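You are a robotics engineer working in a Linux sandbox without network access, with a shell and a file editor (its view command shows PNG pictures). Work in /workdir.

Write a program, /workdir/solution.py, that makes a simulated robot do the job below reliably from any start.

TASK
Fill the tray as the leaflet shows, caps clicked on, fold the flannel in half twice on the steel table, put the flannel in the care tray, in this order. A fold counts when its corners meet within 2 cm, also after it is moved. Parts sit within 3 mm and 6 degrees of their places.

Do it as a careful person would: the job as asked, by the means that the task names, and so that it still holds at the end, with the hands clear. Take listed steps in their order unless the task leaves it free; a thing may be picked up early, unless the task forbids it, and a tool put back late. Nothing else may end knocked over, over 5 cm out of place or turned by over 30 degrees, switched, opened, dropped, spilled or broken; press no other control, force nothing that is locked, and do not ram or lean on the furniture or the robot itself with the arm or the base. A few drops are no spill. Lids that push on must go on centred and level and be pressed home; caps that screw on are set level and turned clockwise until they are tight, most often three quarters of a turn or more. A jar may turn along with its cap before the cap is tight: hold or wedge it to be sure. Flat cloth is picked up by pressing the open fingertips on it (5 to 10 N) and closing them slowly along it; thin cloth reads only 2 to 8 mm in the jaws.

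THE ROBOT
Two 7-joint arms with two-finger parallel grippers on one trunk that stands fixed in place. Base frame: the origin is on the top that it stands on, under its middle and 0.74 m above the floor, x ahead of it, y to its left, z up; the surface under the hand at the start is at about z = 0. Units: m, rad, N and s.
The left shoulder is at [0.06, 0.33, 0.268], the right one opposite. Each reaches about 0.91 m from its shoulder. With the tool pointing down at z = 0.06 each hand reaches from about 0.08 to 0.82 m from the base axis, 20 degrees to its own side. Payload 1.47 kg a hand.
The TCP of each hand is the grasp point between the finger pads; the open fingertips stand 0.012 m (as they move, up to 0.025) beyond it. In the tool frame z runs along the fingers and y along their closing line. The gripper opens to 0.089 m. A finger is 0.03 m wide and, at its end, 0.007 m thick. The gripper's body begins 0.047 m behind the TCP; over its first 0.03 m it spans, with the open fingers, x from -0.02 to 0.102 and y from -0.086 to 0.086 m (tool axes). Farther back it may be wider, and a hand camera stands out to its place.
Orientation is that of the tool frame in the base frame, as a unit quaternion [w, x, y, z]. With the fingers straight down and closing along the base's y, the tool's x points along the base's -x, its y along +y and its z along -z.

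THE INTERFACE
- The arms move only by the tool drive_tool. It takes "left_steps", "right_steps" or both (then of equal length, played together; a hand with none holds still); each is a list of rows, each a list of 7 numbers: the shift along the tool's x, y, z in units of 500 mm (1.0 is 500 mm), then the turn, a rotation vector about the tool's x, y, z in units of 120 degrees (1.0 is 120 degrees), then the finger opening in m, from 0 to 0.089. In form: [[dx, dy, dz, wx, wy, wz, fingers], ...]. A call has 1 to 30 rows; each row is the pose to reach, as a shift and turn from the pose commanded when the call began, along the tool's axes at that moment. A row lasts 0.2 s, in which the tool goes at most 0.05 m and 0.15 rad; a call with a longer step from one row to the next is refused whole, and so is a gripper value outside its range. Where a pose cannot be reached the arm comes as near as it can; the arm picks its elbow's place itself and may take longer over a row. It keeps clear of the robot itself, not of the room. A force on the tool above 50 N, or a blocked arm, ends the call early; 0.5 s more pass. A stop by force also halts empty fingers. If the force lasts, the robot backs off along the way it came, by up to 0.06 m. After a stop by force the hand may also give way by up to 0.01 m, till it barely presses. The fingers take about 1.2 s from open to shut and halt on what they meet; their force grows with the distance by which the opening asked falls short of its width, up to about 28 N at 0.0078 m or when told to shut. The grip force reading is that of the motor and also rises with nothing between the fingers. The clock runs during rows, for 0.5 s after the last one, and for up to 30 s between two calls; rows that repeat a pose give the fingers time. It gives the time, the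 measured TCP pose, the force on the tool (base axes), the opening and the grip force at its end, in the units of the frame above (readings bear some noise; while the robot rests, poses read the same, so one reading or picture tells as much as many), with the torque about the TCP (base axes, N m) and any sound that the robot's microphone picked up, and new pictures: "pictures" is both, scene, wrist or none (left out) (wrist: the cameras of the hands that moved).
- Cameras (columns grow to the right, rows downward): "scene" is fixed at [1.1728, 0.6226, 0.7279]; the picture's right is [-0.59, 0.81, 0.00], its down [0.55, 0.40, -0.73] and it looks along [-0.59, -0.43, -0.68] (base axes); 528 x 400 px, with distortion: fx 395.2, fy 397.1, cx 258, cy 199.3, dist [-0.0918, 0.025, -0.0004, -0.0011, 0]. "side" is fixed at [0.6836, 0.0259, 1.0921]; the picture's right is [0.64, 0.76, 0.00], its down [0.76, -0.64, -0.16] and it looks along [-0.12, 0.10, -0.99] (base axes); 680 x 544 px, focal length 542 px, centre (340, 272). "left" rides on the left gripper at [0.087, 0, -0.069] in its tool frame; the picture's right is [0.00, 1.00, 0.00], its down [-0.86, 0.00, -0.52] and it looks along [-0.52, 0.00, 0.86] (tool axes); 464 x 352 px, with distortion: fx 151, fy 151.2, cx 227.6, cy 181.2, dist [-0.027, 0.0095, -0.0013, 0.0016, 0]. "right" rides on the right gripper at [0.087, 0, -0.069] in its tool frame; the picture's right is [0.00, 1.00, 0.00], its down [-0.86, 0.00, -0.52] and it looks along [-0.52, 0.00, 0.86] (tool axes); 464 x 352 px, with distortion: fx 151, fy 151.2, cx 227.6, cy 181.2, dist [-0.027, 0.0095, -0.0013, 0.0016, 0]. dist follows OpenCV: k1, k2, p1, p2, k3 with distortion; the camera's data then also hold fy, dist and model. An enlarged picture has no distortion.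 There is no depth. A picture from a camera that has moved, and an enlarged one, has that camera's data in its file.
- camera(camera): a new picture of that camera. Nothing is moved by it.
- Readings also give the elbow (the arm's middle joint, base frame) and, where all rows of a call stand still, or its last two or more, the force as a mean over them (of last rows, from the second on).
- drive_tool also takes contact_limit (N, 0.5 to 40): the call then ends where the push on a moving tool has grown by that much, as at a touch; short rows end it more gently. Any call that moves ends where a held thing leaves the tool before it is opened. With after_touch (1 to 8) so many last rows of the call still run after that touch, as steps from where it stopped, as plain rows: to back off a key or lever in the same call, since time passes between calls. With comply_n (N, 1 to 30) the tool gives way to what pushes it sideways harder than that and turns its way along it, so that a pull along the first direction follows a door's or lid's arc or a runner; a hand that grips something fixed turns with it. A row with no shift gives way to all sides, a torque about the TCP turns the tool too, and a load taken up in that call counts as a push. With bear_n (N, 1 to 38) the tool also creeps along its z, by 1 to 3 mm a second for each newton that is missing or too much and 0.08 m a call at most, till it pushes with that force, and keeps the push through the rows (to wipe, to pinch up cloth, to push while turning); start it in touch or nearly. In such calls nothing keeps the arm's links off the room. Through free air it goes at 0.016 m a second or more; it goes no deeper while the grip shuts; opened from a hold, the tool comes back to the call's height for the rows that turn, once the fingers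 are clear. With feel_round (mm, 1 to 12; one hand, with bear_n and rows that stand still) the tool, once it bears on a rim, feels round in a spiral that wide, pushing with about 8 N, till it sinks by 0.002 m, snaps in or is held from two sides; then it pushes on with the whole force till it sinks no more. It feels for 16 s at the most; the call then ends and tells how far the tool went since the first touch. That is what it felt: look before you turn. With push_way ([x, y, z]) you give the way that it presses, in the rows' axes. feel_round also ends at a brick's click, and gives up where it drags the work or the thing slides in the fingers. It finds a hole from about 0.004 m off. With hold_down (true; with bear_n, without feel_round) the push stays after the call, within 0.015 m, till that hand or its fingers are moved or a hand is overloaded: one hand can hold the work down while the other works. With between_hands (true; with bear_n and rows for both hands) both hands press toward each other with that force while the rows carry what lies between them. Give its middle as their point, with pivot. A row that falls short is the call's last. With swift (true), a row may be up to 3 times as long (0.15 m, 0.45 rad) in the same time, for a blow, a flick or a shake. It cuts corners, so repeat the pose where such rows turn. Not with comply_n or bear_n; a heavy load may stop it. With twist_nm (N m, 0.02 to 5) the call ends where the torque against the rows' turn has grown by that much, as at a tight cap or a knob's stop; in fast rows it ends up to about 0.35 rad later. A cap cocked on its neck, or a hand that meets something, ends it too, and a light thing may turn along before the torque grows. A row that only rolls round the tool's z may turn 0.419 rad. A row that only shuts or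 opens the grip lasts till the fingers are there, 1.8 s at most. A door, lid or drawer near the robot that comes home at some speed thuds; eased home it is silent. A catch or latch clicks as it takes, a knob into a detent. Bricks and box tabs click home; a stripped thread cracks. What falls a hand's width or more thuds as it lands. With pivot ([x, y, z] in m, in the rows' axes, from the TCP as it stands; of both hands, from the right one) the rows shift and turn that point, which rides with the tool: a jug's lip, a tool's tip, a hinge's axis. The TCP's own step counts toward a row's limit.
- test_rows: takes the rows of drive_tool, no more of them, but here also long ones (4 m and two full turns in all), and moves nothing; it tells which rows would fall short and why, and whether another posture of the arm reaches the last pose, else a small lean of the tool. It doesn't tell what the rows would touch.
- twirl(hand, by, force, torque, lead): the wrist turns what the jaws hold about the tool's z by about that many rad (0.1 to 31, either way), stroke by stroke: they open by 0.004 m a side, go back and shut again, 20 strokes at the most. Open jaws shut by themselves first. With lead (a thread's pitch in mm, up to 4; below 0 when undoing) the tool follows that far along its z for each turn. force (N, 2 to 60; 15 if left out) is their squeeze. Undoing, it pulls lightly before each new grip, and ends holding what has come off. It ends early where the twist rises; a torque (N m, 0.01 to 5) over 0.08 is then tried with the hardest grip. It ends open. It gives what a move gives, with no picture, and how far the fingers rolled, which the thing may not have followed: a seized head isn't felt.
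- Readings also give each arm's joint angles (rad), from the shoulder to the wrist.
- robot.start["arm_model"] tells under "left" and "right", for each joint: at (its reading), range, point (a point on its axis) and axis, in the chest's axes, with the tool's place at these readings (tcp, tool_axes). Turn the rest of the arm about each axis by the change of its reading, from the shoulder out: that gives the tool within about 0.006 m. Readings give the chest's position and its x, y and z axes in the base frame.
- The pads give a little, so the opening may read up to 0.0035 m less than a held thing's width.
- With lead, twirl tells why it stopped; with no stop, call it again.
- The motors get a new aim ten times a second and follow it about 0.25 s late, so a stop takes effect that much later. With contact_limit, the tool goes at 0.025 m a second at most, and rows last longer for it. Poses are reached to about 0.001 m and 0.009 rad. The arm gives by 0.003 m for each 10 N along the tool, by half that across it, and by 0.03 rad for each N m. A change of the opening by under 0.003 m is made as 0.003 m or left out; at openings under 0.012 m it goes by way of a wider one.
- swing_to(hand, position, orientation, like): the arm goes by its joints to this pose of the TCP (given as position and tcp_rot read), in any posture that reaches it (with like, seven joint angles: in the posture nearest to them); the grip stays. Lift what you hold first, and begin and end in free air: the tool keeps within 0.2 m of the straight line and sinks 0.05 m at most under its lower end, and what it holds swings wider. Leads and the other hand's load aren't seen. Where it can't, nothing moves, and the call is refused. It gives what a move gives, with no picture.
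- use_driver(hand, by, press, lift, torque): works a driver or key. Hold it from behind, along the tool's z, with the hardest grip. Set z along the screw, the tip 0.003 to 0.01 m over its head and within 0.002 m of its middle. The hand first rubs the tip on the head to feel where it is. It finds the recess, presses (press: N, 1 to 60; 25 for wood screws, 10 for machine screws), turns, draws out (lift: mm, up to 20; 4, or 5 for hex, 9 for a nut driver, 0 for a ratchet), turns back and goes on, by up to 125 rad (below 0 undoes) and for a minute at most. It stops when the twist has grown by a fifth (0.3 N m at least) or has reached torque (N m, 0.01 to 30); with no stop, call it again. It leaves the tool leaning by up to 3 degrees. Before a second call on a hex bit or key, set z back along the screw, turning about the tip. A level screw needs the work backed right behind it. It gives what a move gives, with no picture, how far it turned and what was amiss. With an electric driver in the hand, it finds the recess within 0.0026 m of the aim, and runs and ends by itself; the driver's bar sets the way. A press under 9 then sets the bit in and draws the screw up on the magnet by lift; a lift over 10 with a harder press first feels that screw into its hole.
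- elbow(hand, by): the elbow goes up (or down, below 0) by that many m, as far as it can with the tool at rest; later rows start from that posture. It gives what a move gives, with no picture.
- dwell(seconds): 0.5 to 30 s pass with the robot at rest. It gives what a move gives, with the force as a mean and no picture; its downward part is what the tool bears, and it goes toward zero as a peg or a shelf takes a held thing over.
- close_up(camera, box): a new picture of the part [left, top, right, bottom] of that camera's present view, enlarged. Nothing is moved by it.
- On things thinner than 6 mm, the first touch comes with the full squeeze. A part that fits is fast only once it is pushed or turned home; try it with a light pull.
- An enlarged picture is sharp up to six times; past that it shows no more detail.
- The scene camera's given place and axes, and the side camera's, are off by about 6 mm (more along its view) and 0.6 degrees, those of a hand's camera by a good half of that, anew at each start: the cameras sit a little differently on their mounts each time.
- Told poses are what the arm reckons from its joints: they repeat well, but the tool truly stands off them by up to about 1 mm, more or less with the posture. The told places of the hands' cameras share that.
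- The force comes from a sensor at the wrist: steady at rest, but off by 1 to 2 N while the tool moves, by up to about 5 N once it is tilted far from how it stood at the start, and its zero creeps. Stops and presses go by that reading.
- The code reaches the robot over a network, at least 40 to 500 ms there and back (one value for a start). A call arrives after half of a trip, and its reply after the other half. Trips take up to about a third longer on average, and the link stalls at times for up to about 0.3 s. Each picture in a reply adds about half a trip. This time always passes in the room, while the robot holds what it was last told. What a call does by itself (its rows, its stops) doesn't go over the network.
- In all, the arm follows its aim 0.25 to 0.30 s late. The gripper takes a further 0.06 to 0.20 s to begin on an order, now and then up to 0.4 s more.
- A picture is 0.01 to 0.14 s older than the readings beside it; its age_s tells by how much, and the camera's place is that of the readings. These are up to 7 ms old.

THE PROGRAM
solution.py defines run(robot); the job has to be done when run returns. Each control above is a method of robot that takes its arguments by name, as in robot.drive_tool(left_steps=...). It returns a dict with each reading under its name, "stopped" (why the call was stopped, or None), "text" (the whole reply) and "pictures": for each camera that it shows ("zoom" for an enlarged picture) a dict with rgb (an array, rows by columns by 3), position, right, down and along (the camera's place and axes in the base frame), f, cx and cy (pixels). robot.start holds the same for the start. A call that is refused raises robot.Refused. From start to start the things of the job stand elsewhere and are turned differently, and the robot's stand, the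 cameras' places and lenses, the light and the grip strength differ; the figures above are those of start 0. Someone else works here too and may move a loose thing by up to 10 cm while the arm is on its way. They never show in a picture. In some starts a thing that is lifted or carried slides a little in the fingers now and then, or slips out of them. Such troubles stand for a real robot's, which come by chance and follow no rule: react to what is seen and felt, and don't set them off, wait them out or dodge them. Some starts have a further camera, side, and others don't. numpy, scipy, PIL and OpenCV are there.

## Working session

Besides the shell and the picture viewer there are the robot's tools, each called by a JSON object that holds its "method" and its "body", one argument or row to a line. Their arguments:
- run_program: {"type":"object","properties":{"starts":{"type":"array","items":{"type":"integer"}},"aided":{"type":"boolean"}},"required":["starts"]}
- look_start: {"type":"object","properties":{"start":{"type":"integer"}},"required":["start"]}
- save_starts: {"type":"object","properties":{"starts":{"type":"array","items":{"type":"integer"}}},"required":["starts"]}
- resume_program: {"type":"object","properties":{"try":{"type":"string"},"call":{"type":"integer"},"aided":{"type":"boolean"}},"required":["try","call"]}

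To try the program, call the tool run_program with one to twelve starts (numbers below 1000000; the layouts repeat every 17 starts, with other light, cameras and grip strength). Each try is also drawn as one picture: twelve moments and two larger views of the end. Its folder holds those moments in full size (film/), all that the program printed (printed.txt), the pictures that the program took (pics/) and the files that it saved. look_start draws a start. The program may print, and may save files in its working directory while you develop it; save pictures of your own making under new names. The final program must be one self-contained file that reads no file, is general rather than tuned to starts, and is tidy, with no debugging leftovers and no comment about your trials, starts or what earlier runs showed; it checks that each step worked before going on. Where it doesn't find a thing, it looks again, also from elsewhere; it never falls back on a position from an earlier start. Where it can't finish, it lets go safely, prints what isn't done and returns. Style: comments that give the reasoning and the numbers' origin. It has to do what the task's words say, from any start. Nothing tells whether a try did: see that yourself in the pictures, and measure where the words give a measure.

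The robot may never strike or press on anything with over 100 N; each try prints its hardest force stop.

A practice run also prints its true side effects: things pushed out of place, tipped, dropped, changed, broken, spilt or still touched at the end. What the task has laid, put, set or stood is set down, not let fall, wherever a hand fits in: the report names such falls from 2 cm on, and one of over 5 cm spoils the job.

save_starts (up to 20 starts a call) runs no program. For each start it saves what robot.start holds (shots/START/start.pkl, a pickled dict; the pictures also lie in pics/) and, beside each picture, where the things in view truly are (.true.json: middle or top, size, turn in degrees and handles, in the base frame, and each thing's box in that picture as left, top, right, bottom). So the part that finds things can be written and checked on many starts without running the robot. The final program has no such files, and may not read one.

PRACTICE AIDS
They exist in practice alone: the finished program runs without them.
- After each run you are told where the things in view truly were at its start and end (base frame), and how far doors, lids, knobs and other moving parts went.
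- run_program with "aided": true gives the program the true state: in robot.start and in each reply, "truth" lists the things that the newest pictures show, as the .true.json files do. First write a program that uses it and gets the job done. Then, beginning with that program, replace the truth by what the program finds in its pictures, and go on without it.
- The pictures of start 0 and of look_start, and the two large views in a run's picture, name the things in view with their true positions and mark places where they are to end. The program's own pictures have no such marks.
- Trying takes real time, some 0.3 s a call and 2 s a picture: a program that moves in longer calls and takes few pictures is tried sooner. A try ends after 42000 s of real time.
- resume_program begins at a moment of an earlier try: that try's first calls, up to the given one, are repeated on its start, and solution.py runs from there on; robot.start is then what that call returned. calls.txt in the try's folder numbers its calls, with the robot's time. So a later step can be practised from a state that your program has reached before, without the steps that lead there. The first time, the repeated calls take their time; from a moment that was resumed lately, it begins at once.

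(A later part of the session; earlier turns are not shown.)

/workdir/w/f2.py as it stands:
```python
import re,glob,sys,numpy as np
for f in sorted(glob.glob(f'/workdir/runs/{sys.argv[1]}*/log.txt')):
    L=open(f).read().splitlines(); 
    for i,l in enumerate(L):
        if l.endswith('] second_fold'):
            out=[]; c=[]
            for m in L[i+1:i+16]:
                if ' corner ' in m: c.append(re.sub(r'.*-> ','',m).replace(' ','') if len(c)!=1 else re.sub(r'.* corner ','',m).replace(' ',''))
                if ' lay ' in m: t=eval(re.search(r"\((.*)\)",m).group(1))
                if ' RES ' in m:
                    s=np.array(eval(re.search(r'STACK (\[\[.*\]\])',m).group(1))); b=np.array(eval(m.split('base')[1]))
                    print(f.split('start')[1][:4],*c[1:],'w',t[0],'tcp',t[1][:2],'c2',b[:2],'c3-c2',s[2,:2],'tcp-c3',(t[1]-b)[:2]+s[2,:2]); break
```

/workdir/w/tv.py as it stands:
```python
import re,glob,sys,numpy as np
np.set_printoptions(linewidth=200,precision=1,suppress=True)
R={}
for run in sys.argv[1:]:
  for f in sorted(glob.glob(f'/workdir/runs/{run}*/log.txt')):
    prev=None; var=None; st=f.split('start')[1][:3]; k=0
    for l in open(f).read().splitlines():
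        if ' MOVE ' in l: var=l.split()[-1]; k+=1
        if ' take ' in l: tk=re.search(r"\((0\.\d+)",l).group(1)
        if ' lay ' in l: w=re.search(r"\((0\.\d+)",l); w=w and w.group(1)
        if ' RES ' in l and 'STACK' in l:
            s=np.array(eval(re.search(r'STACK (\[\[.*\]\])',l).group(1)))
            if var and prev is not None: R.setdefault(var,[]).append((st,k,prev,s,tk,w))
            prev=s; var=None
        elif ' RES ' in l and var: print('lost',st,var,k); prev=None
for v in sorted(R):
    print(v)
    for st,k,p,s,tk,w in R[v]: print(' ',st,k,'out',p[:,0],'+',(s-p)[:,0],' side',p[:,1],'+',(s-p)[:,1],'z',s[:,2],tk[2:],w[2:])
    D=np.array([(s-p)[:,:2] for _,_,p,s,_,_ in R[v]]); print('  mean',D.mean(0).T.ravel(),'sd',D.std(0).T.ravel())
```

{"method": "run_program", "body": {
  "starts": [699,709,712,716,726,729,733,743,746,750,760,763],
  "aided": true
}}

```text
start 699: the program ran to its end; ended at 300 s after 156 calls; force stops 0; side effects: none; picture: runs/024_start699/film.png
truly, at the start (base frame, m): antiseptic spray bottle middle [0.715, 0.514, 0.042], turned 46.0 degrees; mouth drops bottle middle [0.543, 0.5, 0.036], turned 46.0 degrees; wound gel jar middle [0.57, 0.446, 0.026], turned 104.0 degrees; wound powder shaker middle [0.834, 0.405, 0.033], turned 36.0 degrees; swab tube middle [0.625, 0.37, 0.038], turned 36.0 degrees; orange cap middle [0.676, 0.386, 0.013], turned 70.0 degrees; blue cap middle [0.726, 0.344, 0.012], turned -106.0 degrees; white cap middle [0.639, 0.123, 0.008], turned 57.0 degrees; yellow cap middle [0.578, 0.025, 0.009], turned 6.0 degrees; red cap middle [0.716, 0.232, 0.01], turned -109.0 degrees; flannel middle [0.32, -0.075, 0.019], its own corners [[0.244, -0.137, 0.003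], [0.302, -0.046, 0.003], [0.379, 0.071, 0.032], [0.381, -0.187, 0.003]], 38% lying open; steel table top [0.322, 0.244, 0.0], turned 45.0 degrees; care tray inside top [0.448, 0.21, 0.004], turned 144.0 degrees; leaflet middle [0.369, 0.562, 0.133], turned 46.0 degrees; care tray middle [0.464, 0.232, 0.017], turned 144.0 degrees
truly, at the end (base frame, m): antiseptic spray bottle middle [0.715, 0.514, 0.042], turned 46.0 degrees; mouth drops bottle middle [0.543, 0.5, 0.036], turned 46.0 degrees; wound gel jar middle [0.57, 0.446, 0.026], turned 104.0 degrees; wound powder shaker middle [0.834, 0.405, 0.033], turned 36.0 degrees; swab tube middle [0.625, 0.37, 0.038], turned 36.0 degrees; orange cap middle [0.676, 0.386, 0.013], turned 70.0 degrees; blue cap middle [0.726, 0.344, 0.012], turned -106.0 degrees; white cap middle [0.639, 0.123, 0.008], turned 57.0 degrees; yellow cap middle [0.578, 0.025, 0.009], turned 6.0 degrees; red cap middle [0.716, 0.232, 0.01], turned -109.0 degrees; flannel middle [0.453, 0.216, 0.017], its own corners [[0.46, 0.12, 0.013], [0.463, 0.117, 0.018], [0.475, 0.122, 0.028], [0.466, 0.117, 0.007]], 26% lying open; steel table top [0.322, 0.244, 0.0], turned 45.0 degrees; care tray inside top [0.448, 0.21, 0.004], turned 144.0 degrees; care tray middle [0.464, 0.232, 0.017], turned 144.0 degrees; leaflet middle [0.369, 0.562, 0.133], turned 46.0 degrees
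CRASH :
                             ~~~~~~~~~~~~^^^^^^^
  File "solution.py", line 2219, in stow
    raise RuntimeError('end')
RuntimeError: end

start 709: the program ran to its end; ended at 346 s after 156 calls; force stops 0; side effects: none; picture: runs/024_start709/film.png
truly, at the start (base frame, m): antiseptic spray bottle middle [0.662, 0.192, 0.042], turned -55.0 degrees; mouth drops bottle middle [0.783, 0.526, 0.036], turned 175.0 degrees; wound gel jar middle [0.746, 0.248, 0.026], turned 41.0 degrees; wound powder shaker middle [0.703, 0.496, 0.033], turned 51.0 degrees; swab tube middle [0.742, 0.44, 0.038], turned 66.0 degrees; orange cap middle [0.712, 0.401, 0.013], turned -41.0 degrees; blue cap middle [0.79, 0.328, 0.012], turned -38.0 degrees; white cap middle [0.649, 0.118, 0.008], turned -142.0 degrees; yellow cap middle [0.485, 0.128, 0.009], turned -78.0 degrees; red cap middle [0.575, 0.119, 0.01], turned -66.0 degrees; flannel middle [0.323, -0.04, 0.018], its own corners [[0.292, -0.132, 0.003], [0.296, -0.014, 0.003], [0.292, 0.108, 0.003], [0.432, -0.098, 0.003]], 37% lying open; steel table top [0.322, 0.244, 0.0], turned 45.0 degrees; care tray inside top [0.513, 0.336, 0.004], turned 45.0 degrees; leaflet middle [0.323, 0.49, 0.133], turned 41.0 degrees; care tray middle [0.532, 0.316, 0.017], turned 45.0 degrees
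truly, at the end (base frame, m): antiseptic spray bottle middle [0.662, 0.192, 0.042], turned -55.0 degrees; mouth drops bottle middle [0.783, 0.526, 0.036], turned 175.0 degrees; wound gel jar middle [0.746, 0.248, 0.026], turned 41.0 degrees; wound powder shaker middle [0.703, 0.496, 0.033], turned 51.0 degrees; swab tube middle [0.742, 0.44, 0.038], turned 66.0 degrees; orange cap middle [0.712, 0.401, 0.013], turned -41.0 degrees; blue cap middle [0.79, 0.328, 0.012], turned -38.0 degrees; white cap middle [0.649, 0.118, 0.008], turned -142.0 degrees; yellow cap middle [0.485, 0.128, 0.009], turned -78.0 degrees; red cap middle [0.575, 0.119, 0.01], turned -66.0 degrees; flannel middle [0.517, 0.349, 0.018], its own corners [[0.51, 0.25, 0.011], [0.513, 0.253, 0.018], [0.529, 0.256, 0.023], [0.515, 0.25, 0.007]], 25% lying open; steel table top [0.322, 0.244, 0.0], turned 45.0 degrees; care tray inside top [0.513, 0.336, 0.004], turned 45.0 degrees; leaflet middle [0.323, 0.49, 0.133], turned 41.0 degrees; care tray middle [0.532, 0.316, 0.017], turned 45.0 degrees
CRASH :
                             ~~~~~~~~~~~~^^^^^^^
  File "solution.py", line 2219, in stow
    raise RuntimeError('end')
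RuntimeError: end

start 712: the program ran to its end; ended at 296 s after 157 calls; force stops 0; side effects: none; picture: runs/024_start712/film.png
truly, at the start (base frame, m): antiseptic spray bottle middle [0.691, 0.483, 0.042], turned -80.0 degrees; mouth drops bottle middle [0.48, 0.486, 0.036], turned 65.0 degrees; wound gel jar middle [0.743, 0.545, 0.026], turned -175.0 degrees; wound powder shaker middle [0.602, 0.493, 0.033], turned -94.0 degrees; swab tube middle [0.662, 0.353, 0.038], turned 160.0 degrees; orange cap middle [0.757, 0.33, 0.013], turned 4.0 degrees; blue cap middle [0.691, 0.191, 0.012], turned -132.0 degrees; white cap middle [0.548, 0.018, 0.008], turned -9.0 degrees; yellow cap middle [0.608, 0.07, 0.009], turned 92.0 degrees; red cap middle [0.649, 0.128, 0.01], turned -67.0 degrees; flannel middle [0.243, -0.001, 0.017], its own corners [[0.22, -0.106, 0.003], [0.211, 0.021, 0.003], [0.193, 0.143, 0.003], [0.383, -0.012, 0.003]], 40% lying open; steel table top [0.322, 0.244, 0.0], turned 45.0 degrees; care tray inside top [0.436, 0.267, 0.004], turned 52.0 degrees; leaflet middle [0.3, 0.528, 0.133], turned 52.0 degrees; care tray middle [0.458, 0.25, 0.017], turned 52.0 degrees
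truly, at the end (base frame, m): antiseptic spray bottle middle [0.691, 0.483, 0.042], turned -80.0 degrees; mouth drops bottle middle [0.48, 0.486, 0.036], turned 65.0 degrees; wound gel jar middle [0.743, 0.545, 0.026], turned -175.0 degrees; wound powder shaker middle [0.602, 0.493, 0.033], turned -94.0 degrees; swab tube middle [0.662, 0.353, 0.038], turned 160.0 degrees; orange cap middle [0.757, 0.33, 0.013], turned 4.0 degrees; blue cap middle [0.691, 0.191, 0.012], turned -132.0 degrees; white cap middle [0.548, 0.018, 0.008], turned -9.0 degrees; yellow cap middle [0.608, 0.07, 0.009], turned 92.0 degrees; red cap middle [0.649, 0.128, 0.01], turned -67.0 degrees; flannel middle [0.443, 0.277, 0.017], its own corners [[0.447, 0.177, 0.012], [0.451, 0.18, 0.019], [0.469, 0.191, 0.029], [0.445, 0.177, 0.007]], 26% lying open; steel table top [0.322, 0.244, 0.0], turned 45.0 degrees; care tray inside top [0.436, 0.267, 0.004], turned 52.0 degrees; care tray middle [0.458, 0.25, 0.017], turned 52.0 degrees; leaflet middle [0.3, 0.528, 0.133], turned 52.0 degrees
CRASH :
                             ~~~~~~~~~~~~^^^^^^^
  File "solution.py", line 2219, in stow
    raise RuntimeError('end')
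RuntimeError: end

start 716: the program ran to its end; ended at 353 s after 156 calls; force stops 0; side effects: none; picture: runs/024_start716/film.png
truly, at the start (base frame, m): antiseptic spray bottle middle [0.715, 0.514, 0.042], turned 46.0 degrees; mouth drops bottle middle [0.543, 0.5, 0.036], turned 46.0 degrees; wound gel jar middle [0.57, 0.446, 0.026], turned 104.0 degrees; wound powder shaker middle [0.834, 0.405, 0.033], turned 36.0 degrees; swab tube middle [0.625, 0.37, 0.038], turned 36.0 degrees; orange cap middle [0.676, 0.386, 0.013], turned 70.0 degrees; blue cap middle [0.726, 0.344, 0.012], turned -106.0 degrees; white cap middle [0.639, 0.123, 0.008], turned 57.0 degrees; yellow cap middle [0.578, 0.025, 0.009], turned 6.0 degrees; red cap middle [0.716, 0.232, 0.01], turned -109.0 degrees; flannel middle [0.32, -0.075, 0.019], its own corners [[0.244, -0.137, 0.003], [0.302, -0.046, 0.003], [0.379, 0.071, 0.032], [0.381, -0.187, 0.003]], 38% lying open; steel table top [0.322, 0.244, 0.0], turned 45.0 degrees; care tray inside top [0.448, 0.21, 0.004], turned 144.0 degrees; leaflet middle [0.369, 0.562, 0.133], turned 46.0 degrees; care tray middle [0.464, 0.232, 0.017], turned 144.0 degrees
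truly, at the end (base frame, m): antiseptic spray bottle middle [0.715, 0.514, 0.042], turned 46.0 degrees; mouth drops bottle middle [0.543, 0.5, 0.036], turned 46.0 degrees; wound gel jar middle [0.57, 0.446, 0.026], turned 104.0 degrees; wound powder shaker middle [0.834, 0.405, 0.033], turned 36.0 degrees; swab tube middle [0.625, 0.37, 0.038], turned 36.0 degrees; orange cap middle [0.676, 0.386, 0.013], turned 70.0 degrees; blue cap middle [0.726, 0.344, 0.012], turned -106.0 degrees; white cap middle [0.639, 0.123, 0.008], turned 57.0 degrees; yellow cap middle [0.578, 0.025, 0.009], turned 6.0 degrees; red cap middle [0.716, 0.232, 0.01], turned -109.0 degrees; flannel middle [0.451, 0.216, 0.017], its own corners [[0.467, 0.125, 0.012], [0.472, 0.118, 0.017], [0.477, 0.125, 0.026], [0.474, 0.12, 0.007]], 25% lying open; steel table top [0.322, 0.244, 0.0], turned 45.0 degrees; care tray inside top [0.448, 0.21, 0.004], turned 144.0 degrees; care tray middle [0.464, 0.232, 0.017], turned 144.0 degrees; leaflet middle [0.369, 0.562, 0.133], turned 46.0 degrees
CRASH :
                             ~~~~~~~~~~~~^^^^^^^
  File "solution.py", line 2219, in stow
    raise RuntimeError('end')
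RuntimeError: end

start 726: the program ran to its end; ended at 197 s after 101 calls; force stops 0; side effects: none; picture: runs/024_start726/film.png
truly, at the start (base frame, m): antiseptic spray bottle middle [0.662, 0.192, 0.042], turned -55.0 degrees; mouth drops bottle middle [0.783, 0.526, 0.036], turned 175.0 degrees; wound gel jar middle [0.746, 0.248, 0.026], turned 41.0 degrees; wound powder shaker middle [0.703, 0.496, 0.033], turned 51.0 degrees; swab tube middle [0.742, 0.44, 0.038], turned 66.0 degrees; orange cap middle [0.712, 0.401, 0.013], turned -41.0 degrees; blue cap middle [0.79, 0.328, 0.012], turned -38.0 degrees; white cap middle [0.649, 0.118, 0.008], turned -142.0 degrees; yellow cap middle [0.485, 0.128, 0.009], turned -78.0 degrees; red cap middle [0.575, 0.119, 0.01], turned -66.0 degrees; flannel middle [0.323, -0.04, 0.018], its own corners [[0.292, -0.132, 0.003], [0.296, -0.014, 0.003], [0.292, 0.108, 0.003], [0.432, -0.098, 0.003]], 37% lying open; steel table top [0.322, 0.244, 0.0], turned 45.0 degrees; care tray inside top [0.513, 0.336, 0.004], turned 45.0 degrees; leaflet middle [0.323, 0.49, 0.133], turned 41.0 degrees; care tray middle [0.532, 0.316, 0.017], turned 45.0 degrees
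truly, at the end (base frame, m): antiseptic spray bottle middle [0.662, 0.192, 0.042], turned -55.0 degrees; mouth drops bottle middle [0.783, 0.526, 0.036], turned 175.0 degrees; wound gel jar middle [0.746, 0.248, 0.026], turned 41.0 degrees; wound powder shaker middle [0.703, 0.496, 0.033], turned 51.0 degrees; swab tube middle [0.742, 0.44, 0.038], turned 66.0 degrees; orange cap middle [0.712, 0.401, 0.013], turned -41.0 degrees; blue cap middle [0.79, 0.328, 0.012], turned -38.0 degrees; white cap middle [0.649, 0.118, 0.008], turned -142.0 degrees; yellow cap middle [0.485, 0.128, 0.009], turned -78.0 degrees; red cap middle [0.575, 0.119, 0.01], turned -66.0 degrees; flannel middle [0.319, -0.144, 0.015], its own corners [[0.34, -0.24, 0.01], [0.325, -0.246, 0.012], [0.357, -0.194, 0.049], [0.333, -0.241, 0.003]], 26% lying open; steel table top [0.322, 0.244, 0.0], turned 45.0 degrees; care tray inside top [0.513, 0.336, 0.004], turned 45.0 degrees
CRASH a:1/0; _stow=Folder.stow; _ps=Folder.plan_stow
                                                     ~^~
ZeroDivisionError: division by zero

start 729: the program ran to its end; ended at 309 s after 157 calls; force stops 0; side effects: none; picture: runs/024_start729/film.png
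truly, at the start (base frame, m): antiseptic spray bottle middle [0.691, 0.483, 0.042], turned -80.0 degrees; mouth drops bottle middle [0.48, 0.486, 0.036], turned 65.0 degrees; wound gel jar middle [0.743, 0.545, 0.026], turned -175.0 degrees; wound powder shaker middle [0.602, 0.493, 0.033], turned -94.0 degrees; swab tube middle [0.662, 0.353, 0.038], turned 160.0 degrees; orange cap middle [0.757, 0.33, 0.013], turned 4.0 degrees; blue cap middle [0.691, 0.191, 0.012], turned -132.0 degrees; white cap middle [0.548, 0.018, 0.008], turned -9.0 degrees; yellow cap middle [0.608, 0.07, 0.009], turned 92.0 degrees; red cap middle [0.649, 0.128, 0.01], turned -67.0 degrees; flannel middle [0.243, -0.001, 0.017], its own corners [[0.22, -0.106, 0.003], [0.211, 0.021, 0.003], [0.193, 0.143, 0.003], [0.383, -0.012, 0.003]], 40% lying open; steel table top [0.322, 0.244, 0.0], turned 45.0 degrees; care tray inside top [0.436, 0.267, 0.004], turned 52.0 degrees; leaflet middle [0.3, 0.528, 0.133], turned 52.0 degrees; care tray middle [0.458, 0.25, 0.017], turned 52.0 degrees
truly, at the end (base frame, m): antiseptic spray bottle middle [0.691, 0.483, 0.042], turned -80.0 degrees; mouth drops bottle middle [0.48, 0.486, 0.036], turned 65.0 degrees; wound gel jar middle [0.743, 0.545, 0.026], turned -175.0 degrees; wound powder shaker middle [0.602, 0.493, 0.033], turned -94.0 degrees; swab tube middle [0.662, 0.353, 0.038], turned 160.0 degrees; orange cap middle [0.757, 0.33, 0.013], turned 4.0 degrees; blue cap middle [0.691, 0.191, 0.012], turned -132.0 degrees; white cap middle [0.548, 0.018, 0.008], turned -9.0 degrees; yellow cap middle [0.608, 0.07, 0.009], turned 92.0 degrees; red cap middle [0.649, 0.128, 0.01], turned -67.0 degrees; flannel middle [0.441, 0.278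, 0.016], its own corners [[0.451, 0.181, 0.013], [0.444, 0.181, 0.017], [0.471, 0.19, 0.03], [0.443, 0.176, 0.007]], 27% lying open; steel table top [0.322, 0.244, 0.0], turned 45.0 degrees; care tray inside top [0.436, 0.267, 0.004], turned 52.0 degrees; care tray middle [0.458, 0.25, 0.017], turned 52.0 degrees; leaflet middle [0.3, 0.528, 0.133], turned 52.0 degrees
CRASH :
                             ~~~~~~~~~~~~^^^^^^^
  File "solution.py", line 2219, in stow
    raise RuntimeError('end')
RuntimeError: end

start 733: the program ran to its end; ended at 228 s after 101 calls; force stops 0; side effects: none; picture: runs/024_start733/film.png
truly, at the start (base frame, m): antiseptic spray bottle middle [0.715, 0.514, 0.042], turned 46.0 degrees; mouth drops bottle middle [0.543, 0.5, 0.036], turned 46.0 degrees; wound gel jar middle [0.57, 0.446, 0.026], turned 104.0 degrees; wound powder shaker middle [0.834, 0.405, 0.033], turned 36.0 degrees; swab tube middle [0.625, 0.37, 0.038], turned 36.0 degrees; orange cap middle [0.676, 0.386, 0.013], turned 70.0 degrees; blue cap middle [0.726, 0.344, 0.012], turned -106.0 degrees; white cap middle [0.639, 0.123, 0.008], turned 57.0 degrees; yellow cap middle [0.578, 0.025, 0.009], turned 6.0 degrees; red cap middle [0.716, 0.232, 0.01], turned -109.0 degrees; flannel middle [0.32, -0.075, 0.019], its own corners [[0.244, -0.137, 0.003], [0.302, -0.046, 0.003], [0.379, 0.071, 0.032], [0.381, -0.187, 0.003]], 38% lying open; steel table top [0.322, 0.244, 0.0], turned 45.0 degrees; care tray inside top [0.448, 0.21, 0.004], turned 144.0 degrees; leaflet middle [0.369, 0.562, 0.133], turned 46.0 degrees; care tray middle [0.464, 0.232, 0.017], turned 144.0 degrees
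truly, at the end (base frame, m): antiseptic spray bottle middle [0.715, 0.514, 0.042], turned 46.0 degrees; mouth drops bottle middle [0.543, 0.5, 0.036], turned 46.0 degrees; wound gel jar middle [0.57, 0.446, 0.026], turned 104.0 degrees; wound powder shaker middle [0.834, 0.405, 0.033], turned 36.0 degrees; swab tube middle [0.625, 0.37, 0.038], turned 36.0 degrees; orange cap middle [0.676, 0.386, 0.013], turned 70.0 degrees; blue cap middle [0.726, 0.344, 0.012], turned -106.0 degrees; white cap middle [0.639, 0.123, 0.008], turned 57.0 degrees; yellow cap middle [0.578, 0.025, 0.009], turned 6.0 degrees; red cap middle [0.716, 0.232, 0.01], turned -109.0 degrees; flannel middle [0.295, -0.16, 0.014], its own corners [[0.303, -0.258, 0.009], [0.299, -0.259, 0.014], [0.329, -0.215, 0.045], [0.302, -0.259, 0.003]], 25% lying open; steel table top [0.322, 0.244, 0.0], turned 45.0 degrees; care tray inside top [0.448, 0.21, 0.004], turned 144.0 degrees
CRASH a:1/0; _stow=Folder.stow; _ps=Folder.plan_stow
                                                     ~^~
ZeroDivisionError: division by zero

start 743: the program ran to its end; ended at 281 s after 156 calls; force stops 0; side effects: none; picture: runs/024_start743/film.png
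truly, at the start (base frame, m): antiseptic spray bottle middle [0.662, 0.192, 0.042], turned -55.0 degrees; mouth drops bottle middle [0.783, 0.526, 0.036], turned 175.0 degrees; wound gel jar middle [0.746, 0.248, 0.026], turned 41.0 degrees; wound powder shaker middle [0.703, 0.496, 0.033], turned 51.0 degrees; swab tube middle [0.742, 0.44, 0.038], turned 66.0 degrees; orange cap middle [0.712, 0.401, 0.013], turned -41.0 degrees; blue cap middle [0.79, 0.328, 0.012], turned -38.0 degrees; white cap middle [0.649, 0.118, 0.008], turned -142.0 degrees; yellow cap middle [0.485, 0.128, 0.009], turned -78.0 degrees; red cap middle [0.575, 0.119, 0.01], turned -66.0 degrees; flannel middle [0.323, -0.04, 0.018], its own corners [[0.292, -0.132, 0.003], [0.296, -0.014, 0.003], [0.292, 0.108, 0.003], [0.432, -0.098, 0.003]], 37% lying open; steel table top [0.322, 0.244, 0.0], turned 45.0 degrees; care tray inside top [0.513, 0.336, 0.004], turned 45.0 degrees; leaflet middle [0.323, 0.49, 0.133], turned 41.0 degrees; care tray middle [0.532, 0.316, 0.017], turned 45.0 degrees
truly, at the end (base frame, m): antiseptic spray bottle middle [0.662, 0.192, 0.042], turned -55.0 degrees; mouth drops bottle middle [0.783, 0.526, 0.036], turned 175.0 degrees; wound gel jar middle [0.746, 0.248, 0.026], turned 41.0 degrees; wound powder shaker middle [0.703, 0.496, 0.033], turned 51.0 degrees; swab tube middle [0.742, 0.44, 0.038], turned 66.0 degrees; orange cap middle [0.712, 0.401, 0.013], turned -41.0 degrees; blue cap middle [0.79, 0.328, 0.012], turned -38.0 degrees; white cap middle [0.649, 0.118, 0.008], turned -142.0 degrees; yellow cap middle [0.485, 0.128, 0.009], turned -78.0 degrees; red cap middle [0.575, 0.119, 0.01], turned -66.0 degrees; flannel middle [0.517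, 0.344, 0.018], its own corners [[0.51, 0.248, 0.011], [0.515, 0.246, 0.017], [0.52, 0.249, 0.029], [0.504, 0.251, 0.007]], 26% lying open; steel table top [0.322, 0.244, 0.0], turned 45.0 degrees; care tray inside top [0.513, 0.336, 0.004], turned 45.0 degrees; leaflet middle [0.323, 0.49, 0.133], turned 41.0 degrees; care tray middle [0.532, 0.316, 0.017], turned 45.0 degrees
CRASH :
                             ~~~~~~~~~~~~^^^^^^^
  File "solution.py", line 2219, in stow
    raise RuntimeError('end')
RuntimeError: end

start 746: the program ran to its end; ended at 328 s after 154 calls; force stops 0; side effects: none; picture: runs/024_start746/film.png
truly, at the start (base frame, m): antiseptic spray bottle middle [0.691, 0.483, 0.042], turned -80.0 degrees; mouth drops bottle middle [0.48, 0.486, 0.036], turned 65.0 degrees; wound gel jar middle [0.743, 0.545, 0.026], turned -175.0 degrees; wound powder shaker middle [0.602, 0.493, 0.033], turned -94.0 degrees; swab tube middle [0.662, 0.353, 0.038], turned 160.0 degrees; orange cap middle [0.757, 0.33, 0.013], turned 4.0 degrees; blue cap middle [0.691, 0.191, 0.012], turned -132.0 degrees; white cap middle [0.548, 0.018, 0.008], turned -9.0 degrees; yellow cap middle [0.608, 0.07, 0.009], turned 92.0 degrees; red cap middle [0.649, 0.128, 0.01], turned -67.0 degrees; flannel middle [0.243, -0.001, 0.017], its own corners [[0.22, -0.106, 0.003], [0.211, 0.021, 0.003], [0.193, 0.143, 0.003], [0.383, -0.012, 0.003]], 40% lying open; steel table top [0.322, 0.244, 0.0], turned 45.0 degrees; care tray inside top [0.436, 0.267, 0.004], turned 52.0 degrees; leaflet middle [0.3, 0.528, 0.133], turned 52.0 degrees; care tray middle [0.458, 0.25, 0.017], turned 52.0 degrees
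truly, at the end (base frame, m): antiseptic spray bottle middle [0.691, 0.483, 0.042], turned -80.0 degrees; mouth drops bottle middle [0.48, 0.486, 0.036], turned 65.0 degrees; wound gel jar middle [0.743, 0.545, 0.026], turned -175.0 degrees; wound powder shaker middle [0.602, 0.493, 0.033], turned -94.0 degrees; swab tube middle [0.662, 0.353, 0.038], turned 160.0 degrees; orange cap middle [0.757, 0.33, 0.013], turned 4.0 degrees; blue cap middle [0.691, 0.191, 0.012], turned -132.0 degrees; white cap middle [0.548, 0.018, 0.008], turned -9.0 degrees; yellow cap middle [0.608, 0.07, 0.009], turned 92.0 degrees; red cap middle [0.649, 0.128, 0.01], turned -67.0 degrees; flannel middle [0.438, 0.282, 0.016], its own corners [[0.452, 0.184, 0.011], [0.447, 0.182, 0.016], [0.462, 0.195, 0.029], [0.44, 0.19, 0.007]], 26% lying open; steel table top [0.322, 0.244, 0.0], turned 45.0 degrees; care tray inside top [0.436, 0.267, 0.004], turned 52.0 degrees; care tray middle [0.458, 0.25, 0.017], turned 52.0 degrees; leaflet middle [0.3, 0.528, 0.133], turned 52.0 degrees
CRASH :
                             ~~~~~~~~~~~~^^^^^^^
  File "solution.py", line 2219, in stow
    raise RuntimeError('end')
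RuntimeError: end

start 750: the program ran to its end; ended at 290 s after 156 calls; force stops 0; side effects: none; picture: runs/024_start750/film.png
truly, at the start (base frame, m): antiseptic spray bottle middle [0.715, 0.514, 0.042], turned 46.0 degrees; mouth drops bottle middle [0.543, 0.5, 0.036], turned 46.0 degrees; wound gel jar middle [0.57, 0.446, 0.026], turned 104.0 degrees; wound powder shaker middle [0.834, 0.405, 0.033], turned 36.0 degrees; swab tube middle [0.625, 0.37, 0.038], turned 36.0 degrees; orange cap middle [0.676, 0.386, 0.013], turned 70.0 degrees; blue cap middle [0.726, 0.344, 0.012], turned -106.0 degrees; white cap middle [0.639, 0.123, 0.008], turned 57.0 degrees; yellow cap middle [0.578, 0.025, 0.009], turned 6.0 degrees; red cap middle [0.716, 0.232, 0.01], turned -109.0 degrees; flannel middle [0.32, -0.075, 0.019], its own corners [[0.244, -0.137, 0.003], [0.302, -0.046, 0.003], [0.379, 0.071, 0.032], [0.381, -0.187, 0.003]], 38% lying open; steel table top [0.322, 0.244, 0.0], turned 45.0 degrees; care tray inside top [0.448, 0.21, 0.004], turned 144.0 degrees; leaflet middle [0.369, 0.562, 0.133], turned 46.0 degrees; care tray middle [0.464, 0.232, 0.017], turned 144.0 degrees
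truly, at the end (base frame, m): antiseptic spray bottle middle [0.715, 0.514, 0.042], turned 46.0 degrees; mouth drops bottle middle [0.543, 0.5, 0.036], turned 46.0 degrees; wound gel jar middle [0.57, 0.446, 0.026], turned 104.0 degrees; wound powder shaker middle [0.834, 0.405, 0.033], turned 36.0 degrees; swab tube middle [0.625, 0.37, 0.038], turned 36.0 degrees; orange cap middle [0.676, 0.386, 0.013], turned 70.0 degrees; blue cap middle [0.726, 0.344, 0.012], turned -106.0 degrees; white cap middle [0.639, 0.123, 0.008], turned 57.0 degrees; yellow cap middle [0.578, 0.025, 0.009], turned 6.0 degrees; red cap middle [0.716, 0.232, 0.01], turned -109.0 degrees; flannel middle [0.454, 0.219, 0.019], its own corners [[0.473, 0.127, 0.011], [0.463, 0.12, 0.013], [0.469, 0.126, 0.023], [0.465, 0.131, 0.007]], 26% lying open; steel table top [0.322, 0.244, 0.0], turned 45.0 degrees; care tray inside top [0.448, 0.21, 0.004], turned 144.0 degrees; care tray middle [0.464, 0.232, 0.017], turned 144.0 degrees; leaflet middle [0.369, 0.562, 0.133], turned 46.0 degrees
CRASH :
                             ~~~~~~~~~~~~^^^^^^^
  File "solution.py", line 2219, in stow
    raise RuntimeError('end')
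RuntimeError: end

start 760: the program ran to its end; ended at 202 s after 102 calls; force stops 0; side effects: none; picture: runs/024_start760/film.png
truly, at the start (base frame, m): antiseptic spray bottle middle [0.662, 0.192, 0.042], turned -55.0 degrees; mouth drops bottle middle [0.783, 0.526, 0.036], turned 175.0 degrees; wound gel jar middle [0.746, 0.248, 0.026], turned 41.0 degrees; wound powder shaker middle [0.703, 0.496, 0.033], turned 51.0 degrees; swab tube middle [0.742, 0.44, 0.038], turned 66.0 degrees; orange cap middle [0.712, 0.401, 0.013], turned -41.0 degrees; blue cap middle [0.79, 0.328, 0.012], turned -38.0 degrees; white cap middle [0.649, 0.118, 0.008], turned -142.0 degrees; yellow cap middle [0.485, 0.128, 0.009], turned -78.0 degrees; red cap middle [0.575, 0.119, 0.01], turned -66.0 degrees; flannel middle [0.323, -0.04, 0.018], its own corners [[0.292, -0.132, 0.003], [0.296, -0.014, 0.003], [0.292, 0.108, 0.003], [0.432, -0.098, 0.003]], 37% lying open; steel table top [0.322, 0.244, 0.0], turned 45.0 degrees; care tray inside top [0.513, 0.336, 0.004], turned 45.0 degrees; leaflet middle [0.323, 0.49, 0.133], turned 41.0 degrees
truly, at the end (base frame, m): antiseptic spray bottle middle [0.662, 0.192, 0.042], turned -55.0 degrees; mouth drops bottle middle [0.783, 0.526, 0.036], turned 175.0 degrees; wound gel jar middle [0.746, 0.248, 0.026], turned 41.0 degrees; wound powder shaker middle [0.703, 0.496, 0.033], turned 51.0 degrees; swab tube middle [0.742, 0.44, 0.038], turned 66.0 degrees; orange cap middle [0.712, 0.401, 0.013], turned -41.0 degrees; blue cap middle [0.79, 0.328, 0.012], turned -38.0 degrees; white cap middle [0.649, 0.118, 0.008], turned -142.0 degrees; yellow cap middle [0.485, 0.128, 0.009],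 turned -78.0 degrees; red cap middle [0.575, 0.119, 0.01], turned -66.0 degrees; flannel middle [0.324, -0.143, 0.013], its own corners [[0.343, -0.239, 0.009], [0.335, -0.243, 0.012], [0.338, -0.234, 0.024], [0.34, -0.239, 0.003]], 25% lying open; steel table top [0.322, 0.244, 0.0], turned 45.0 degrees; care tray inside top [0.513, 0.336, 0.004], turned 45.0 degrees
CRASH a:1/0; _stow=Folder.stow; _ps=Folder.plan_stow
                                                     ~^~
ZeroDivisionError: division by zero

start 763: the program ran to its end; ended at 309 s after 157 calls; force stops 0; side effects: none; picture: runs/024_start763/film.png
truly, at the start (base frame, m): antiseptic spray bottle middle [0.691, 0.483, 0.042], turned -80.0 degrees; mouth drops bottle middle [0.48, 0.486, 0.036], turned 65.0 degrees; wound gel jar middle [0.743, 0.545, 0.026], turned -175.0 degrees; wound powder shaker middle [0.602, 0.493, 0.033], turned -94.0 degrees; swab tube middle [0.662, 0.353, 0.038], turned 160.0 degrees; orange cap middle [0.757, 0.33, 0.013], turned 4.0 degrees; blue cap middle [0.691, 0.191, 0.012], turned -132.0 degrees; white cap middle [0.548, 0.018, 0.008], turned -9.0 degrees; yellow cap middle [0.608, 0.07, 0.009], turned 92.0 degrees; red cap middle [0.649, 0.128, 0.01], turned -67.0 degrees; flannel middle [0.243, -0.001, 0.017], its own corners [[0.22, -0.106, 0.003], [0.211, 0.021, 0.003], [0.193, 0.143, 0.003], [0.383, -0.012, 0.003]], 40% lying open; steel table top [0.322, 0.244, 0.0], turned 45.0 degrees; care tray inside top [0.436, 0.267, 0.004], turned 52.0 degrees; leaflet middle [0.3, 0.528, 0.133], turned 52.0 degrees; care tray middle [0.458, 0.25, 0.017], turned 52.0 degrees
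truly, at the end (base frame, m): antiseptic spray bottle middle [0.691, 0.483, 0.042], turned -80.0 degrees; mouth drops bottle middle [0.48, 0.486, 0.036], turned 65.0 degrees; wound gel jar middle [0.743, 0.545, 0.026], turned -175.0 degrees; wound powder shaker middle [0.602, 0.493, 0.033], turned -94.0 degrees; swab tube middle [0.662, 0.353, 0.038], turned 160.0 degrees; orange cap middle [0.757, 0.33, 0.013], turned 4.0 degrees; blue cap middle [0.691, 0.191, 0.012], turned -132.0 degrees; white cap middle [0.548, 0.018, 0.008], turned -9.0 degrees; yellow cap middle [0.608, 0.07, 0.009], turned 92.0 degrees; red cap middle [0.649, 0.128, 0.01], turned -67.0 degrees; flannel middle [0.435, 0.281, 0.018], its own corners [[0.455, 0.185, 0.008], [0.452, 0.182, 0.014], [0.465, 0.192, 0.027], [0.442, 0.192, 0.007]], 26% lying open; steel table top [0.322, 0.244, 0.0], turned 45.0 degrees; care tray inside top [0.436, 0.267, 0.004], turned 52.0 degrees; care tray middle [0.458, 0.25, 0.017], turned 52.0 degrees; leaflet middle [0.3, 0.528, 0.133], turned 52.0 degrees
CRASH :
                             ~~~~~~~~~~~~^^^^^^^
  File "solution.py", line 2219, in stow
    raise RuntimeError('end')
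RuntimeError: end
```

```bash
cd /workdir; python3 w/f2.py 024; python3 w/tv.py 024; grep -h "look 2\|stowed" runs/024_start*/log.txt | cut -c1-200 | head -0
```

```text
699/ [30,42]->[28,40] [27,39] [27,39] w 0.0077 tcp [82, 108] c2 [30 38] c3-c2 [-5  2] tcp-c3 [47 72]
709/ [83,37]->[81,39] [79,39] [80,39] w 0.0129 tcp [129, 111] c2 [81 37] c3-c2 [ 1 -2] tcp-c3 [49 72]
712/ [34,43]->[24,44] [20,44] [20,43] w 0.0076 tcp [72, 114] c2 [21 44] c3-c2 [-13   4] tcp-c3 [38 74]
716/ [30,37]->[24,33] [16,35] [12,36] w 0.0071 tcp [67, 105] c2 [12 38] c3-c2 [-1 -1] tcp-c3 [54 66]
726/ [84,33]->[64,34] [61,31] [111,36] w 0.0088 tcp [109, 104] c2 [62 32] c3-c2 [-50 -16] tcp-c3 [-3 56]
729/ [30,34]->[15,41] [56,38] [16,43] w 0.0072 tcp [106, 110] c2 [15 43] c3-c2 [-21  11] tcp-c3 [70 78]
733/ [30,40]->[32,38] [26,36] [26,35] w 0.0095 tcp [79, 105] c2 [27 35] c3-c2 [-50 -12] tcp-c3 [ 2 58]
743/ [86,32]->[82,34] [83,32] [83,31] w 0.0078 tcp [133, 104] c2 [85 37] c3-c2 [-6  4] tcp-c3 [42 71]
746/ [36,35]->[30,36] [27,33] [27,33] w 0.0075 tcp [77, 106] c2 [27 34] c3-c2 [-9 -2] tcp-c3 [41 70]
750/ [31,40]->[18,38] [14,37] [14,36] w 0.0088 tcp [67, 106] c2 [15 37] c3-c2 [ 3 -8] tcp-c3 [55 61]
760/ [82,32]->[66,30] [67,30] [121,35] w 0.008 tcp [115, 103] c2 [71 27] c3-c2 [-2 -5] tcp-c3 [42 71]
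763/ [32,38]->[22,40] [12,39] [7,38] w 0.0076 tcp [62, 110] c2 [ 4 43] c3-c2 [-13   5] tcp-c3 [45 72]
A
  699 1 out [ 1  0 -5] + [-1 -1 -1]  side [-3  1  2] + [-3 -1  1] z [ 6 11 21] 0144 0134
  709 1 out [-1  4  1] + [ 0 -7 -8]  side [ 0 -4 -2] + [1 4 3] z [ 6 12 18] 0115 0115
  712 1 out [ -1   0 -13] + [5 3 0]  side [ 0 -1  4] + [2 2 3] z [ 5 12 25] 0131 0131
  716 1 out [-2  3 -1] + [-4 -2 -3]  side [ 1  1 -1] + [2 4 5] z [ 5 10 19] 0124 0128
  729 1 out [ -4   1 -21] + [-4  1  0]  side [ 3 -4 11] + [3 3 4] z [ 6  9 23] 0157 0157
  743 2 out [ -4  -7 -11] + [0 2 1]  side [ 4 10  8] + [4 1 5] z [ 4 10 22] 0111 0111
  746 2 out [ -1  -1 -18] + [1 2 2]  side [10 11 10] + [-3 -4 -3] z [ 5 11 21] 0161 0164
  750 2 out [-7  4 -4] + [-2  0  0]  side [7 1 1] + [4 5 6] z [ 5  7 16] 0107 0111
  763 2 out [ -6  -4 -18] + [1 4 4]  side [18 18 21] + [-5 -5 -5] z [ 3  9 20] 0116 0116
  mean [-0.4  0.2 -0.6  0.6  1.   2.1] sd [2.6 3.1 3.2 3.2 3.4 3.6]
B
  699 2 out [ 0 -1 -6] + [ 0  0 -1]  side [-6  0  3] + [-1 -1  0] z [ 6 11 20] 0134 0134
  709 2 out [-1 -3 -7] + [ 3 -1 -6]  side [1 0 1] + [-2 -1  1] z [ 6 12 18] 0147 0152
  712 2 out [  4   3 -13] + [ -7  -9 -11]  side [2 1 7] + [-1  0  0] z [ 5 12 22] 0131 0131
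  716 2 out [-6  1 -4] + [ 2 -1 -4]  side [3 5 4] + [-7 -4 -5] z [ 6 11 19] 0151 0145
  729 2 out [ -8   2 -21] + [-2 -6 -5]  side [ 6 -1 15] + [-3 -1 -2] z [ 5 10 22] 0168 0168
  743 1 out [-3 -1 -6] + [-1 -6 -5]  side [6 6 4] + [-2  4  4] z [ 5 11 22] 0141 0137
  746 1 out [-4  4 -9] + [ 3 -5 -9]  side [ 2  1 -2] + [ 8 10 12] z [ 7 12 22] 0151 0151
  750 1 out [-3  5  3] + [-4 -1 -7]  side [ 3 -4 -8] + [4 5 9] z [ 5  8 17] 0111 0115
  763 1 out [ -8  -5 -13] + [ 2  1 -5]  side [8 6 5] + [10 12 16] z [ 4  9 20] 0116 012
  mean [-0.4 -3.1 -5.9  0.7  2.7  3.9] sd [3.2 3.2 2.7 5.2 5.2 6.6]
S
  699 3 out [ 0 -1 -7] + [ 1  3 -2]  side [-7 -1  3] + [ 0 -1  1] z [ 6 11 21] 0134 0134
  709 3 out [  2  -4 -13] + [ 2  3 -1]  side [-1 -1  2] + [-3 -3  4] z [ 4 11 16] 014 014
  712 3 out [ -3  -6 -24] + [ 2  0 -2]  side [1 1 7] + [1 2 3] z [ 5 12 22] 0136 0136
  716 3 out [-4  0 -8] + [4 3 2]  side [-4  1 -1] + [-5 -1  0] z [ 5 10 19] 0128 0128
  729 3 out [-10  -4 -26] + [ 1 -1 -2]  side [ 3 -2 13] + [0 0 0] z [ 6 10 23] 0177 0171
  743 3 out [ -4  -5 -10] + [2 1 0]  side [ 8 11 13] + [-2  0  0] z [ 4 10 22] 0115 0115
  746 3 out [  0   1 -16] + [-3  1 -2]  side [7 7 7] + [6 3 7] z [ 4  9 22] 0161 0161
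  750 3 out [-9  4 -4] + [7 6 6]  side [11  6  7] + [-2 -1 -1] z [ 4  6 16] 0141 0137
  763 3 out [ -5   0 -14] + [2 2 0]  side [13 13 16] + [2 1 2] z [ 1  7 20] 012 0123
  mean [ 2.   2.  -0.1 -0.3  0.   1.8] sd [2.5 1.9 2.5 3.  1.7 2.4]
```

```bash
cd /workdir; for s in 699 709 712 716 726 729 733 743 746 750 760 763; do echo "== $s"; grep " RES \|look 2\|stowed\|Setback\|look 1" runs/024_start$s/log.txt | sed -e 's/ at \[\[.*\]\] blunt/ blunt/' -e 's/area 0.[0-9]*//' -e 's/ base.*//' | cut -c1-130 | sed -e 's/\(mis [A-Za-z0-9]*\).*/\1/'; done
```

```text
== 699
[77 170]  RES ['first_fold'] STRIP [[21, 3, 9], [1, -4, 17]]
[80 178] look 1 True sides [293, 149, 300, 145] blunt [1, 4, 3, 5]  mis False
[98 201]  RES ['second_fold'] STACK [[1, -3, 6], [0, 1, 11], [-5, 2, 22]] max 8
[101 205] look 2 True sides [142, 158, 149, 147] blunt [3, 3, 3, 4]  mis 14
[116 230]  RES [] STACK [[0, -6, 6], [-1, 0, 11], [-6, 3, 21]] max 10
[119 234] look 2 True sides [139, 158, 147, 148] blunt [2, 2, 3, 1]  mis 13
[134 259]  RES [] STACK [[0, -7, 6], [-1, -1, 11], [-7, 3, 20]] max 12
[137 263] look 2 True sides [141, 156, 147, 149] blunt [4, 2, 3, 2]  mis 14
[153 296]  RES ['stow'] STACK [[1, -7, 6], [2, -2, 11], [-9, 4, 21]] max 15
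[156 300] look 2 True sides [149, 156, 150, 152] blunt [5, 1, 4, 2]  mis 17
[156 300] stowed True
== 709
[77 188]  RES ['first_fold'] STRIP [[18, 2, 3], [-1, -2, 18]]
[80 198] look 1 True sides [293, 144, 302, 147] blunt [2, 2, 3, 5]  mis False
[98 227]  RES ['second_fold'] STACK [[-1, 0, 6], [4, -4, 11], [1, -2, 18]] max 6
[101 232] look 2 True sides [144, 155, 146, 151] blunt [2, 3, 3, 3]  mis 13
[116 261]  RES [] STACK [[-1, 1, 6], [-3, 0, 12], [-7, 1, 18]] max 7
[119 267] look 2 True sides [141, 154, 146, 151] blunt [2, 3, 3, 7]  mis 13
[134 295]  RES [] STACK [[2, -1, 6], [-4, -1, 12], [-13, 2, 18]] max 16
[137 300] look 2 True sides [145, 153, 143, 150] blunt [4, 2, 3, 4]  mis 19
[153 340]  RES ['stow'] STACK [[4, -4, 4], [-1, -4, 11], [-14, 6, 16]] max 20
[156 346] look 2 True sides [150, 155, 146, 152] blunt [8, 2, 2, 2]  mis 21
[156 346] stowed True
== 712
[78 161]  RES ['first_fold'] STRIP [[16, -2, 14], [-1, -3, 19]]
[81 170] look 1 True sides [295, 147, 299, 146] blunt [1, 5, 2, 4]  mis False
[99 194]  RES ['second_fold'] STACK [[-1, 0, 6], [0, -1, 12], [-13, 4, 26]] max 14
[102 198] look 2 True sides [149, 155, 146, 150] blunt [8, 4, 3, 2]  mis 17
[117 224]  RES [] STACK [[4, 2, 5], [3, 1, 12], [-13, 7, 25]] max 17
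[120 228] look 2 True sides [149, 153, 149, 149] blunt [6, 4, 2, 8]  mis 20
[135 254]  RES [] STACK [[-3, 1, 5], [-6, 1, 12], [-24, 7, 22]] max 25
[138 258] look 2 True sides [150, 152, 145, 150] blunt [8, 3, 2, 10]  mis 23
[154 292]  RES ['stow'] STACK [[-1, 2, 5], [-6, 3, 12], [-26, 10, 22]] max 28
[157 296] look 2 True sides [154, 153, 151, 151] blunt [6, 2, 2, 6]  mis 26
[157 296] stowed True
== 716
[77 201]  RES ['first_fold'] STRIP [[18, 2, 10], [-1, -2, 18]]
[80 210] look 1 True sides [293, 148, 301, 146] blunt [1, 4, 4, 3]  mis False
[98 239]  RES ['second_fold'] STACK [[-2, 1, 6], [3, 1, 11], [-1, -1, 19]] max 5
[101 244] look 2 True sides [148, 151, 146, 147] blunt [5, 3, 2, 3]  mis 14
[116 273]  RES [] STACK [[-6, 3, 5], [1, 5, 10], [-4, 4, 19]] max 7
[119 278] look 2 True sides [146, 152, 144, 146] blunt [3, 3, 4, 2]  mis 13
[134 306]  RES [] STACK [[-4, -4, 6], [0, 1, 11], [-8, -1, 19]] max 8
[137 311] look 2 True sides [148, 149, 143, 147] blunt [3, 1, 2, 2]  mis 15
[153 348]  RES ['stow'] STACK [[0, -9, 5], [3, 0, 10], [-6, -1, 19]] max 10
[156 353] look 2 True sides [152, 151, 146, 147] blunt [3, 1, 2, 1]  mis 16
[156 353] stowed True
== 726
[77 160]  RES ['first_fold'] STRIP [[18, 3, 8], [-4, 1, 17]]
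[80 169] look 1 True sides [289, 146, 303, 148] blunt [2, 3, 3, 7]  mis False
[98 193]  RES ['second_fold'] STACK [[-6, 4, 7], [9, -2, 9], [-50, -16, 46]] max 61
[101 197] look 2 True sides [146, 153, 149, 148] blunt [5, 2, 3, 9]  mis 67
== 729
[78 172]  RES ['first_fold'] STRIP [[11, -4, 14], [-4, -1, 19]]
[81 181] look 1 True sides [292, 146, 301, 148] blunt [0, 4, 3, 5]  mis False
[99 206]  RES ['second_fold'] STACK [[-4, 3, 7], [1, -4, 11], [-21, 11, 22]] max 26
[102 210] look 2 True sides [157, 153, 146, 157] blunt [17, 3, 3, 2]  mis 18
[117 237]  RES [] STACK [[-8, 6, 6], [2, -1, 9], [-21, 15, 23]] max 27
[120 241] look 2 True sides [156, 154, 145, 153] blunt [17, 4, 3, 1]  mis 17
[135 267]  RES [] STACK [[-10, 3, 5], [-4, -2, 10], [-26, 13, 22]] max 29
[138 271] look 2 True sides [154, 155, 145, 154] blunt [16, 4, 2, 2]  mis 19
[154 305]  RES ['stow'] STACK [[-9, 3, 6], [-5, -2, 10], [-28, 13, 23]] max 31
[157 309] look 2 True sides [157, 156, 149, 157] blunt [15, 4, 2, 2]  mis 25
[157 309] stowed True
== 733
[77 186]  RES ['first_fold'] STRIP [[17, -2, 14], [-1, -3, 18]]
[80 195] look 1 True sides [292, 148, 301, 146] blunt [2, 2, 3, 4]  mis False
[98 222]  RES ['second_fold'] STACK [[-1, 0, 6], [2, -2, 11], [-50, -12, 42]] max 53
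[101 227] look 2 True sides [145, 151, 150, 148] blunt [4, 2, 3, 8]  mis 60
== 743
[77 148]  RES ['first_fold'] STRIP [[19, 4, 13], [-3, 3, 19]]
[80 157] look 1 True sides [293, 146, 301, 150] blunt [0, 3, 3, 5]  mis False
[98 180]  RES ['second_fold'] STACK [[-3, 6, 5], [-1, 6, 11], [-6, 4, 22]] max 7
[101 184] look 2 True sides [143, 154, 149, 150] blunt [3, 4, 1, 3]  mis 13
[116 209]  RES [] STACK [[-4, 4, 5], [-7, 10, 11], [-11, 8, 22]] max 14
[119 213] look 2 True sides [142, 153, 146, 150] blunt [5, 2, 2, 2]  mis 14
[134 237]  RES [] STACK [[-4, 8, 4], [-5, 11, 10], [-10, 13, 22]] max 16
[137 241] look 2 True sides [140, 153, 145, 147] blunt [2, 2, 3, 2]  mis 12
[153 276]  RES ['stow'] STACK [[-2, 6, 4], [-4, 11, 10], [-10, 13, 22]] max 16
[156 280] look 2 True sides [144, 153, 147, 151] blunt [3, 2, 3, 3]  mis 14
[156 280] stowed True
== 746
[75 174]  RES ['first_fold'] STRIP [[16, 4, 9], [-2, -1, 18]]
[78 184] look 1 True sides [292, 143, 302, 150] blunt [0, 3, 3, 6]  mis False
[96 212]  RES ['second_fold'] STACK [[-4, 2, 6], [4, 1, 10], [-9, -2, 23]] max 13
[99 217] look 2 True sides [152, 146, 146, 150] blunt [5, 2, 3, 3]  mis 18
[114 247]  RES [] STACK [[-1, 10, 7], [-1, 11, 12], [-18, 10, 22]] max 21
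[117 252] look 2 True sides [152, 146, 145, 149] blunt [3, 2, 2, 7]  mis 19
[132 280]  RES [] STACK [[0, 7, 5], [1, 7, 11], [-16, 7, 21]] max 17
[135 285] look 2 True sides [152, 148, 147, 148] blunt [2, 2, 3, 7]  mis 20
[151 322]  RES ['stow'] STACK [[-3, 13, 4], [2, 10, 9], [-18, 14, 22]] max 23
[154 327] look 2 True sides [159, 150, 149, 151] blunt [4, 3, 2, 7]  mis 23
[154 327] stowed True
== 750
[77 162]  RES ['first_fold'] STRIP [[14, -3, 15], [-3, -1, 19]]
[80 171] look 1 True sides [290, 147, 302, 147] blunt [0, 3, 4, 5]  mis False
[98 193]  RES ['second_fold'] STACK [[-3, 3, 7], [5, -4, 10], [3, -8, 18]] max 13
[101 197] look 2 True sides [147, 152, 148, 151] blunt [6, 2, 3, 2]  mis 13
[116 221]  RES [] STACK [[-7, 7, 5], [4, 1, 8], [-4, 1, 17]] max 12
[119 225] look 2 True sides [151, 153, 145, 149] blunt [7, 3, 3, 3]  mis 13
[134 249]  RES [] STACK [[-9, 11, 5], [4, 6, 7], [-4, 7, 16]] max 14
[137 253] look 2 True sides [151, 152, 144, 149] blunt [6, 2, 3, 2]  mis 15
[153 286]  RES ['stow'] STACK [[-2, 9, 4], [10, 5, 6], [2, 6, 16]] max 12
[156 290] look 2 True sides [155, 157, 151, 149] blunt [5, 2, 4, 2]  mis 16
[156 290] stowed True
== 760
[78 162]  RES ['first_fold'] STRIP [[18, 5, 8], [-1, -1, 18]]
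[81 172] look 1 True sides [292, 145, 301, 147] blunt [1, 3, 2, 5]  mis False
[99 197]  RES ['second_fold'] STACK [[-2, 2, 6], [6, -1, 9], [-2, -5, 21]] max 9
[102 202] look 2 True sides [145, 153, 147, 146] blunt [3, 2, 2, 2]  mis 15
== 763
[78 171]  RES ['first_fold'] STRIP [[14, 3, 10], [-8, 4, 18]]
[81 180] look 1 True sides [291, 144, 302, 152] blunt [1, 4, 3, 7]  mis False
[99 204]  RES ['second_fold'] STACK [[-8, 8, 6], [-5, 6, 11], [-13, 5, 22]] max 14
[102 208] look 2 True sides [145, 155, 149, 149] blunt [3, 3, 3, 3]  mis 16
[117 236]  RES [] STACK [[-6, 18, 4], [-4, 18, 9], [-18, 21, 20]] max 27
[120 240] look 2 True sides [148, 152, 142, 148] blunt [4, 2, 2, 3]  mis 17
[135 265]  RES [] STACK [[-5, 13, 3], [0, 13, 9], [-14, 16, 20]] max 21
[138 270] look 2 True sides [148, 151, 145, 151] blunt [5, 2, 3, 4]  mis 19
[154 305]  RES ['stow'] STACK [[-3, 15, 1], [2, 14, 7], [-14, 18, 20]] max 23
[157 309] look 2 True sides [153, 150, 146, 154] blunt [7, 3, 1, 5]  mis 20
[157 309] stowed True
```

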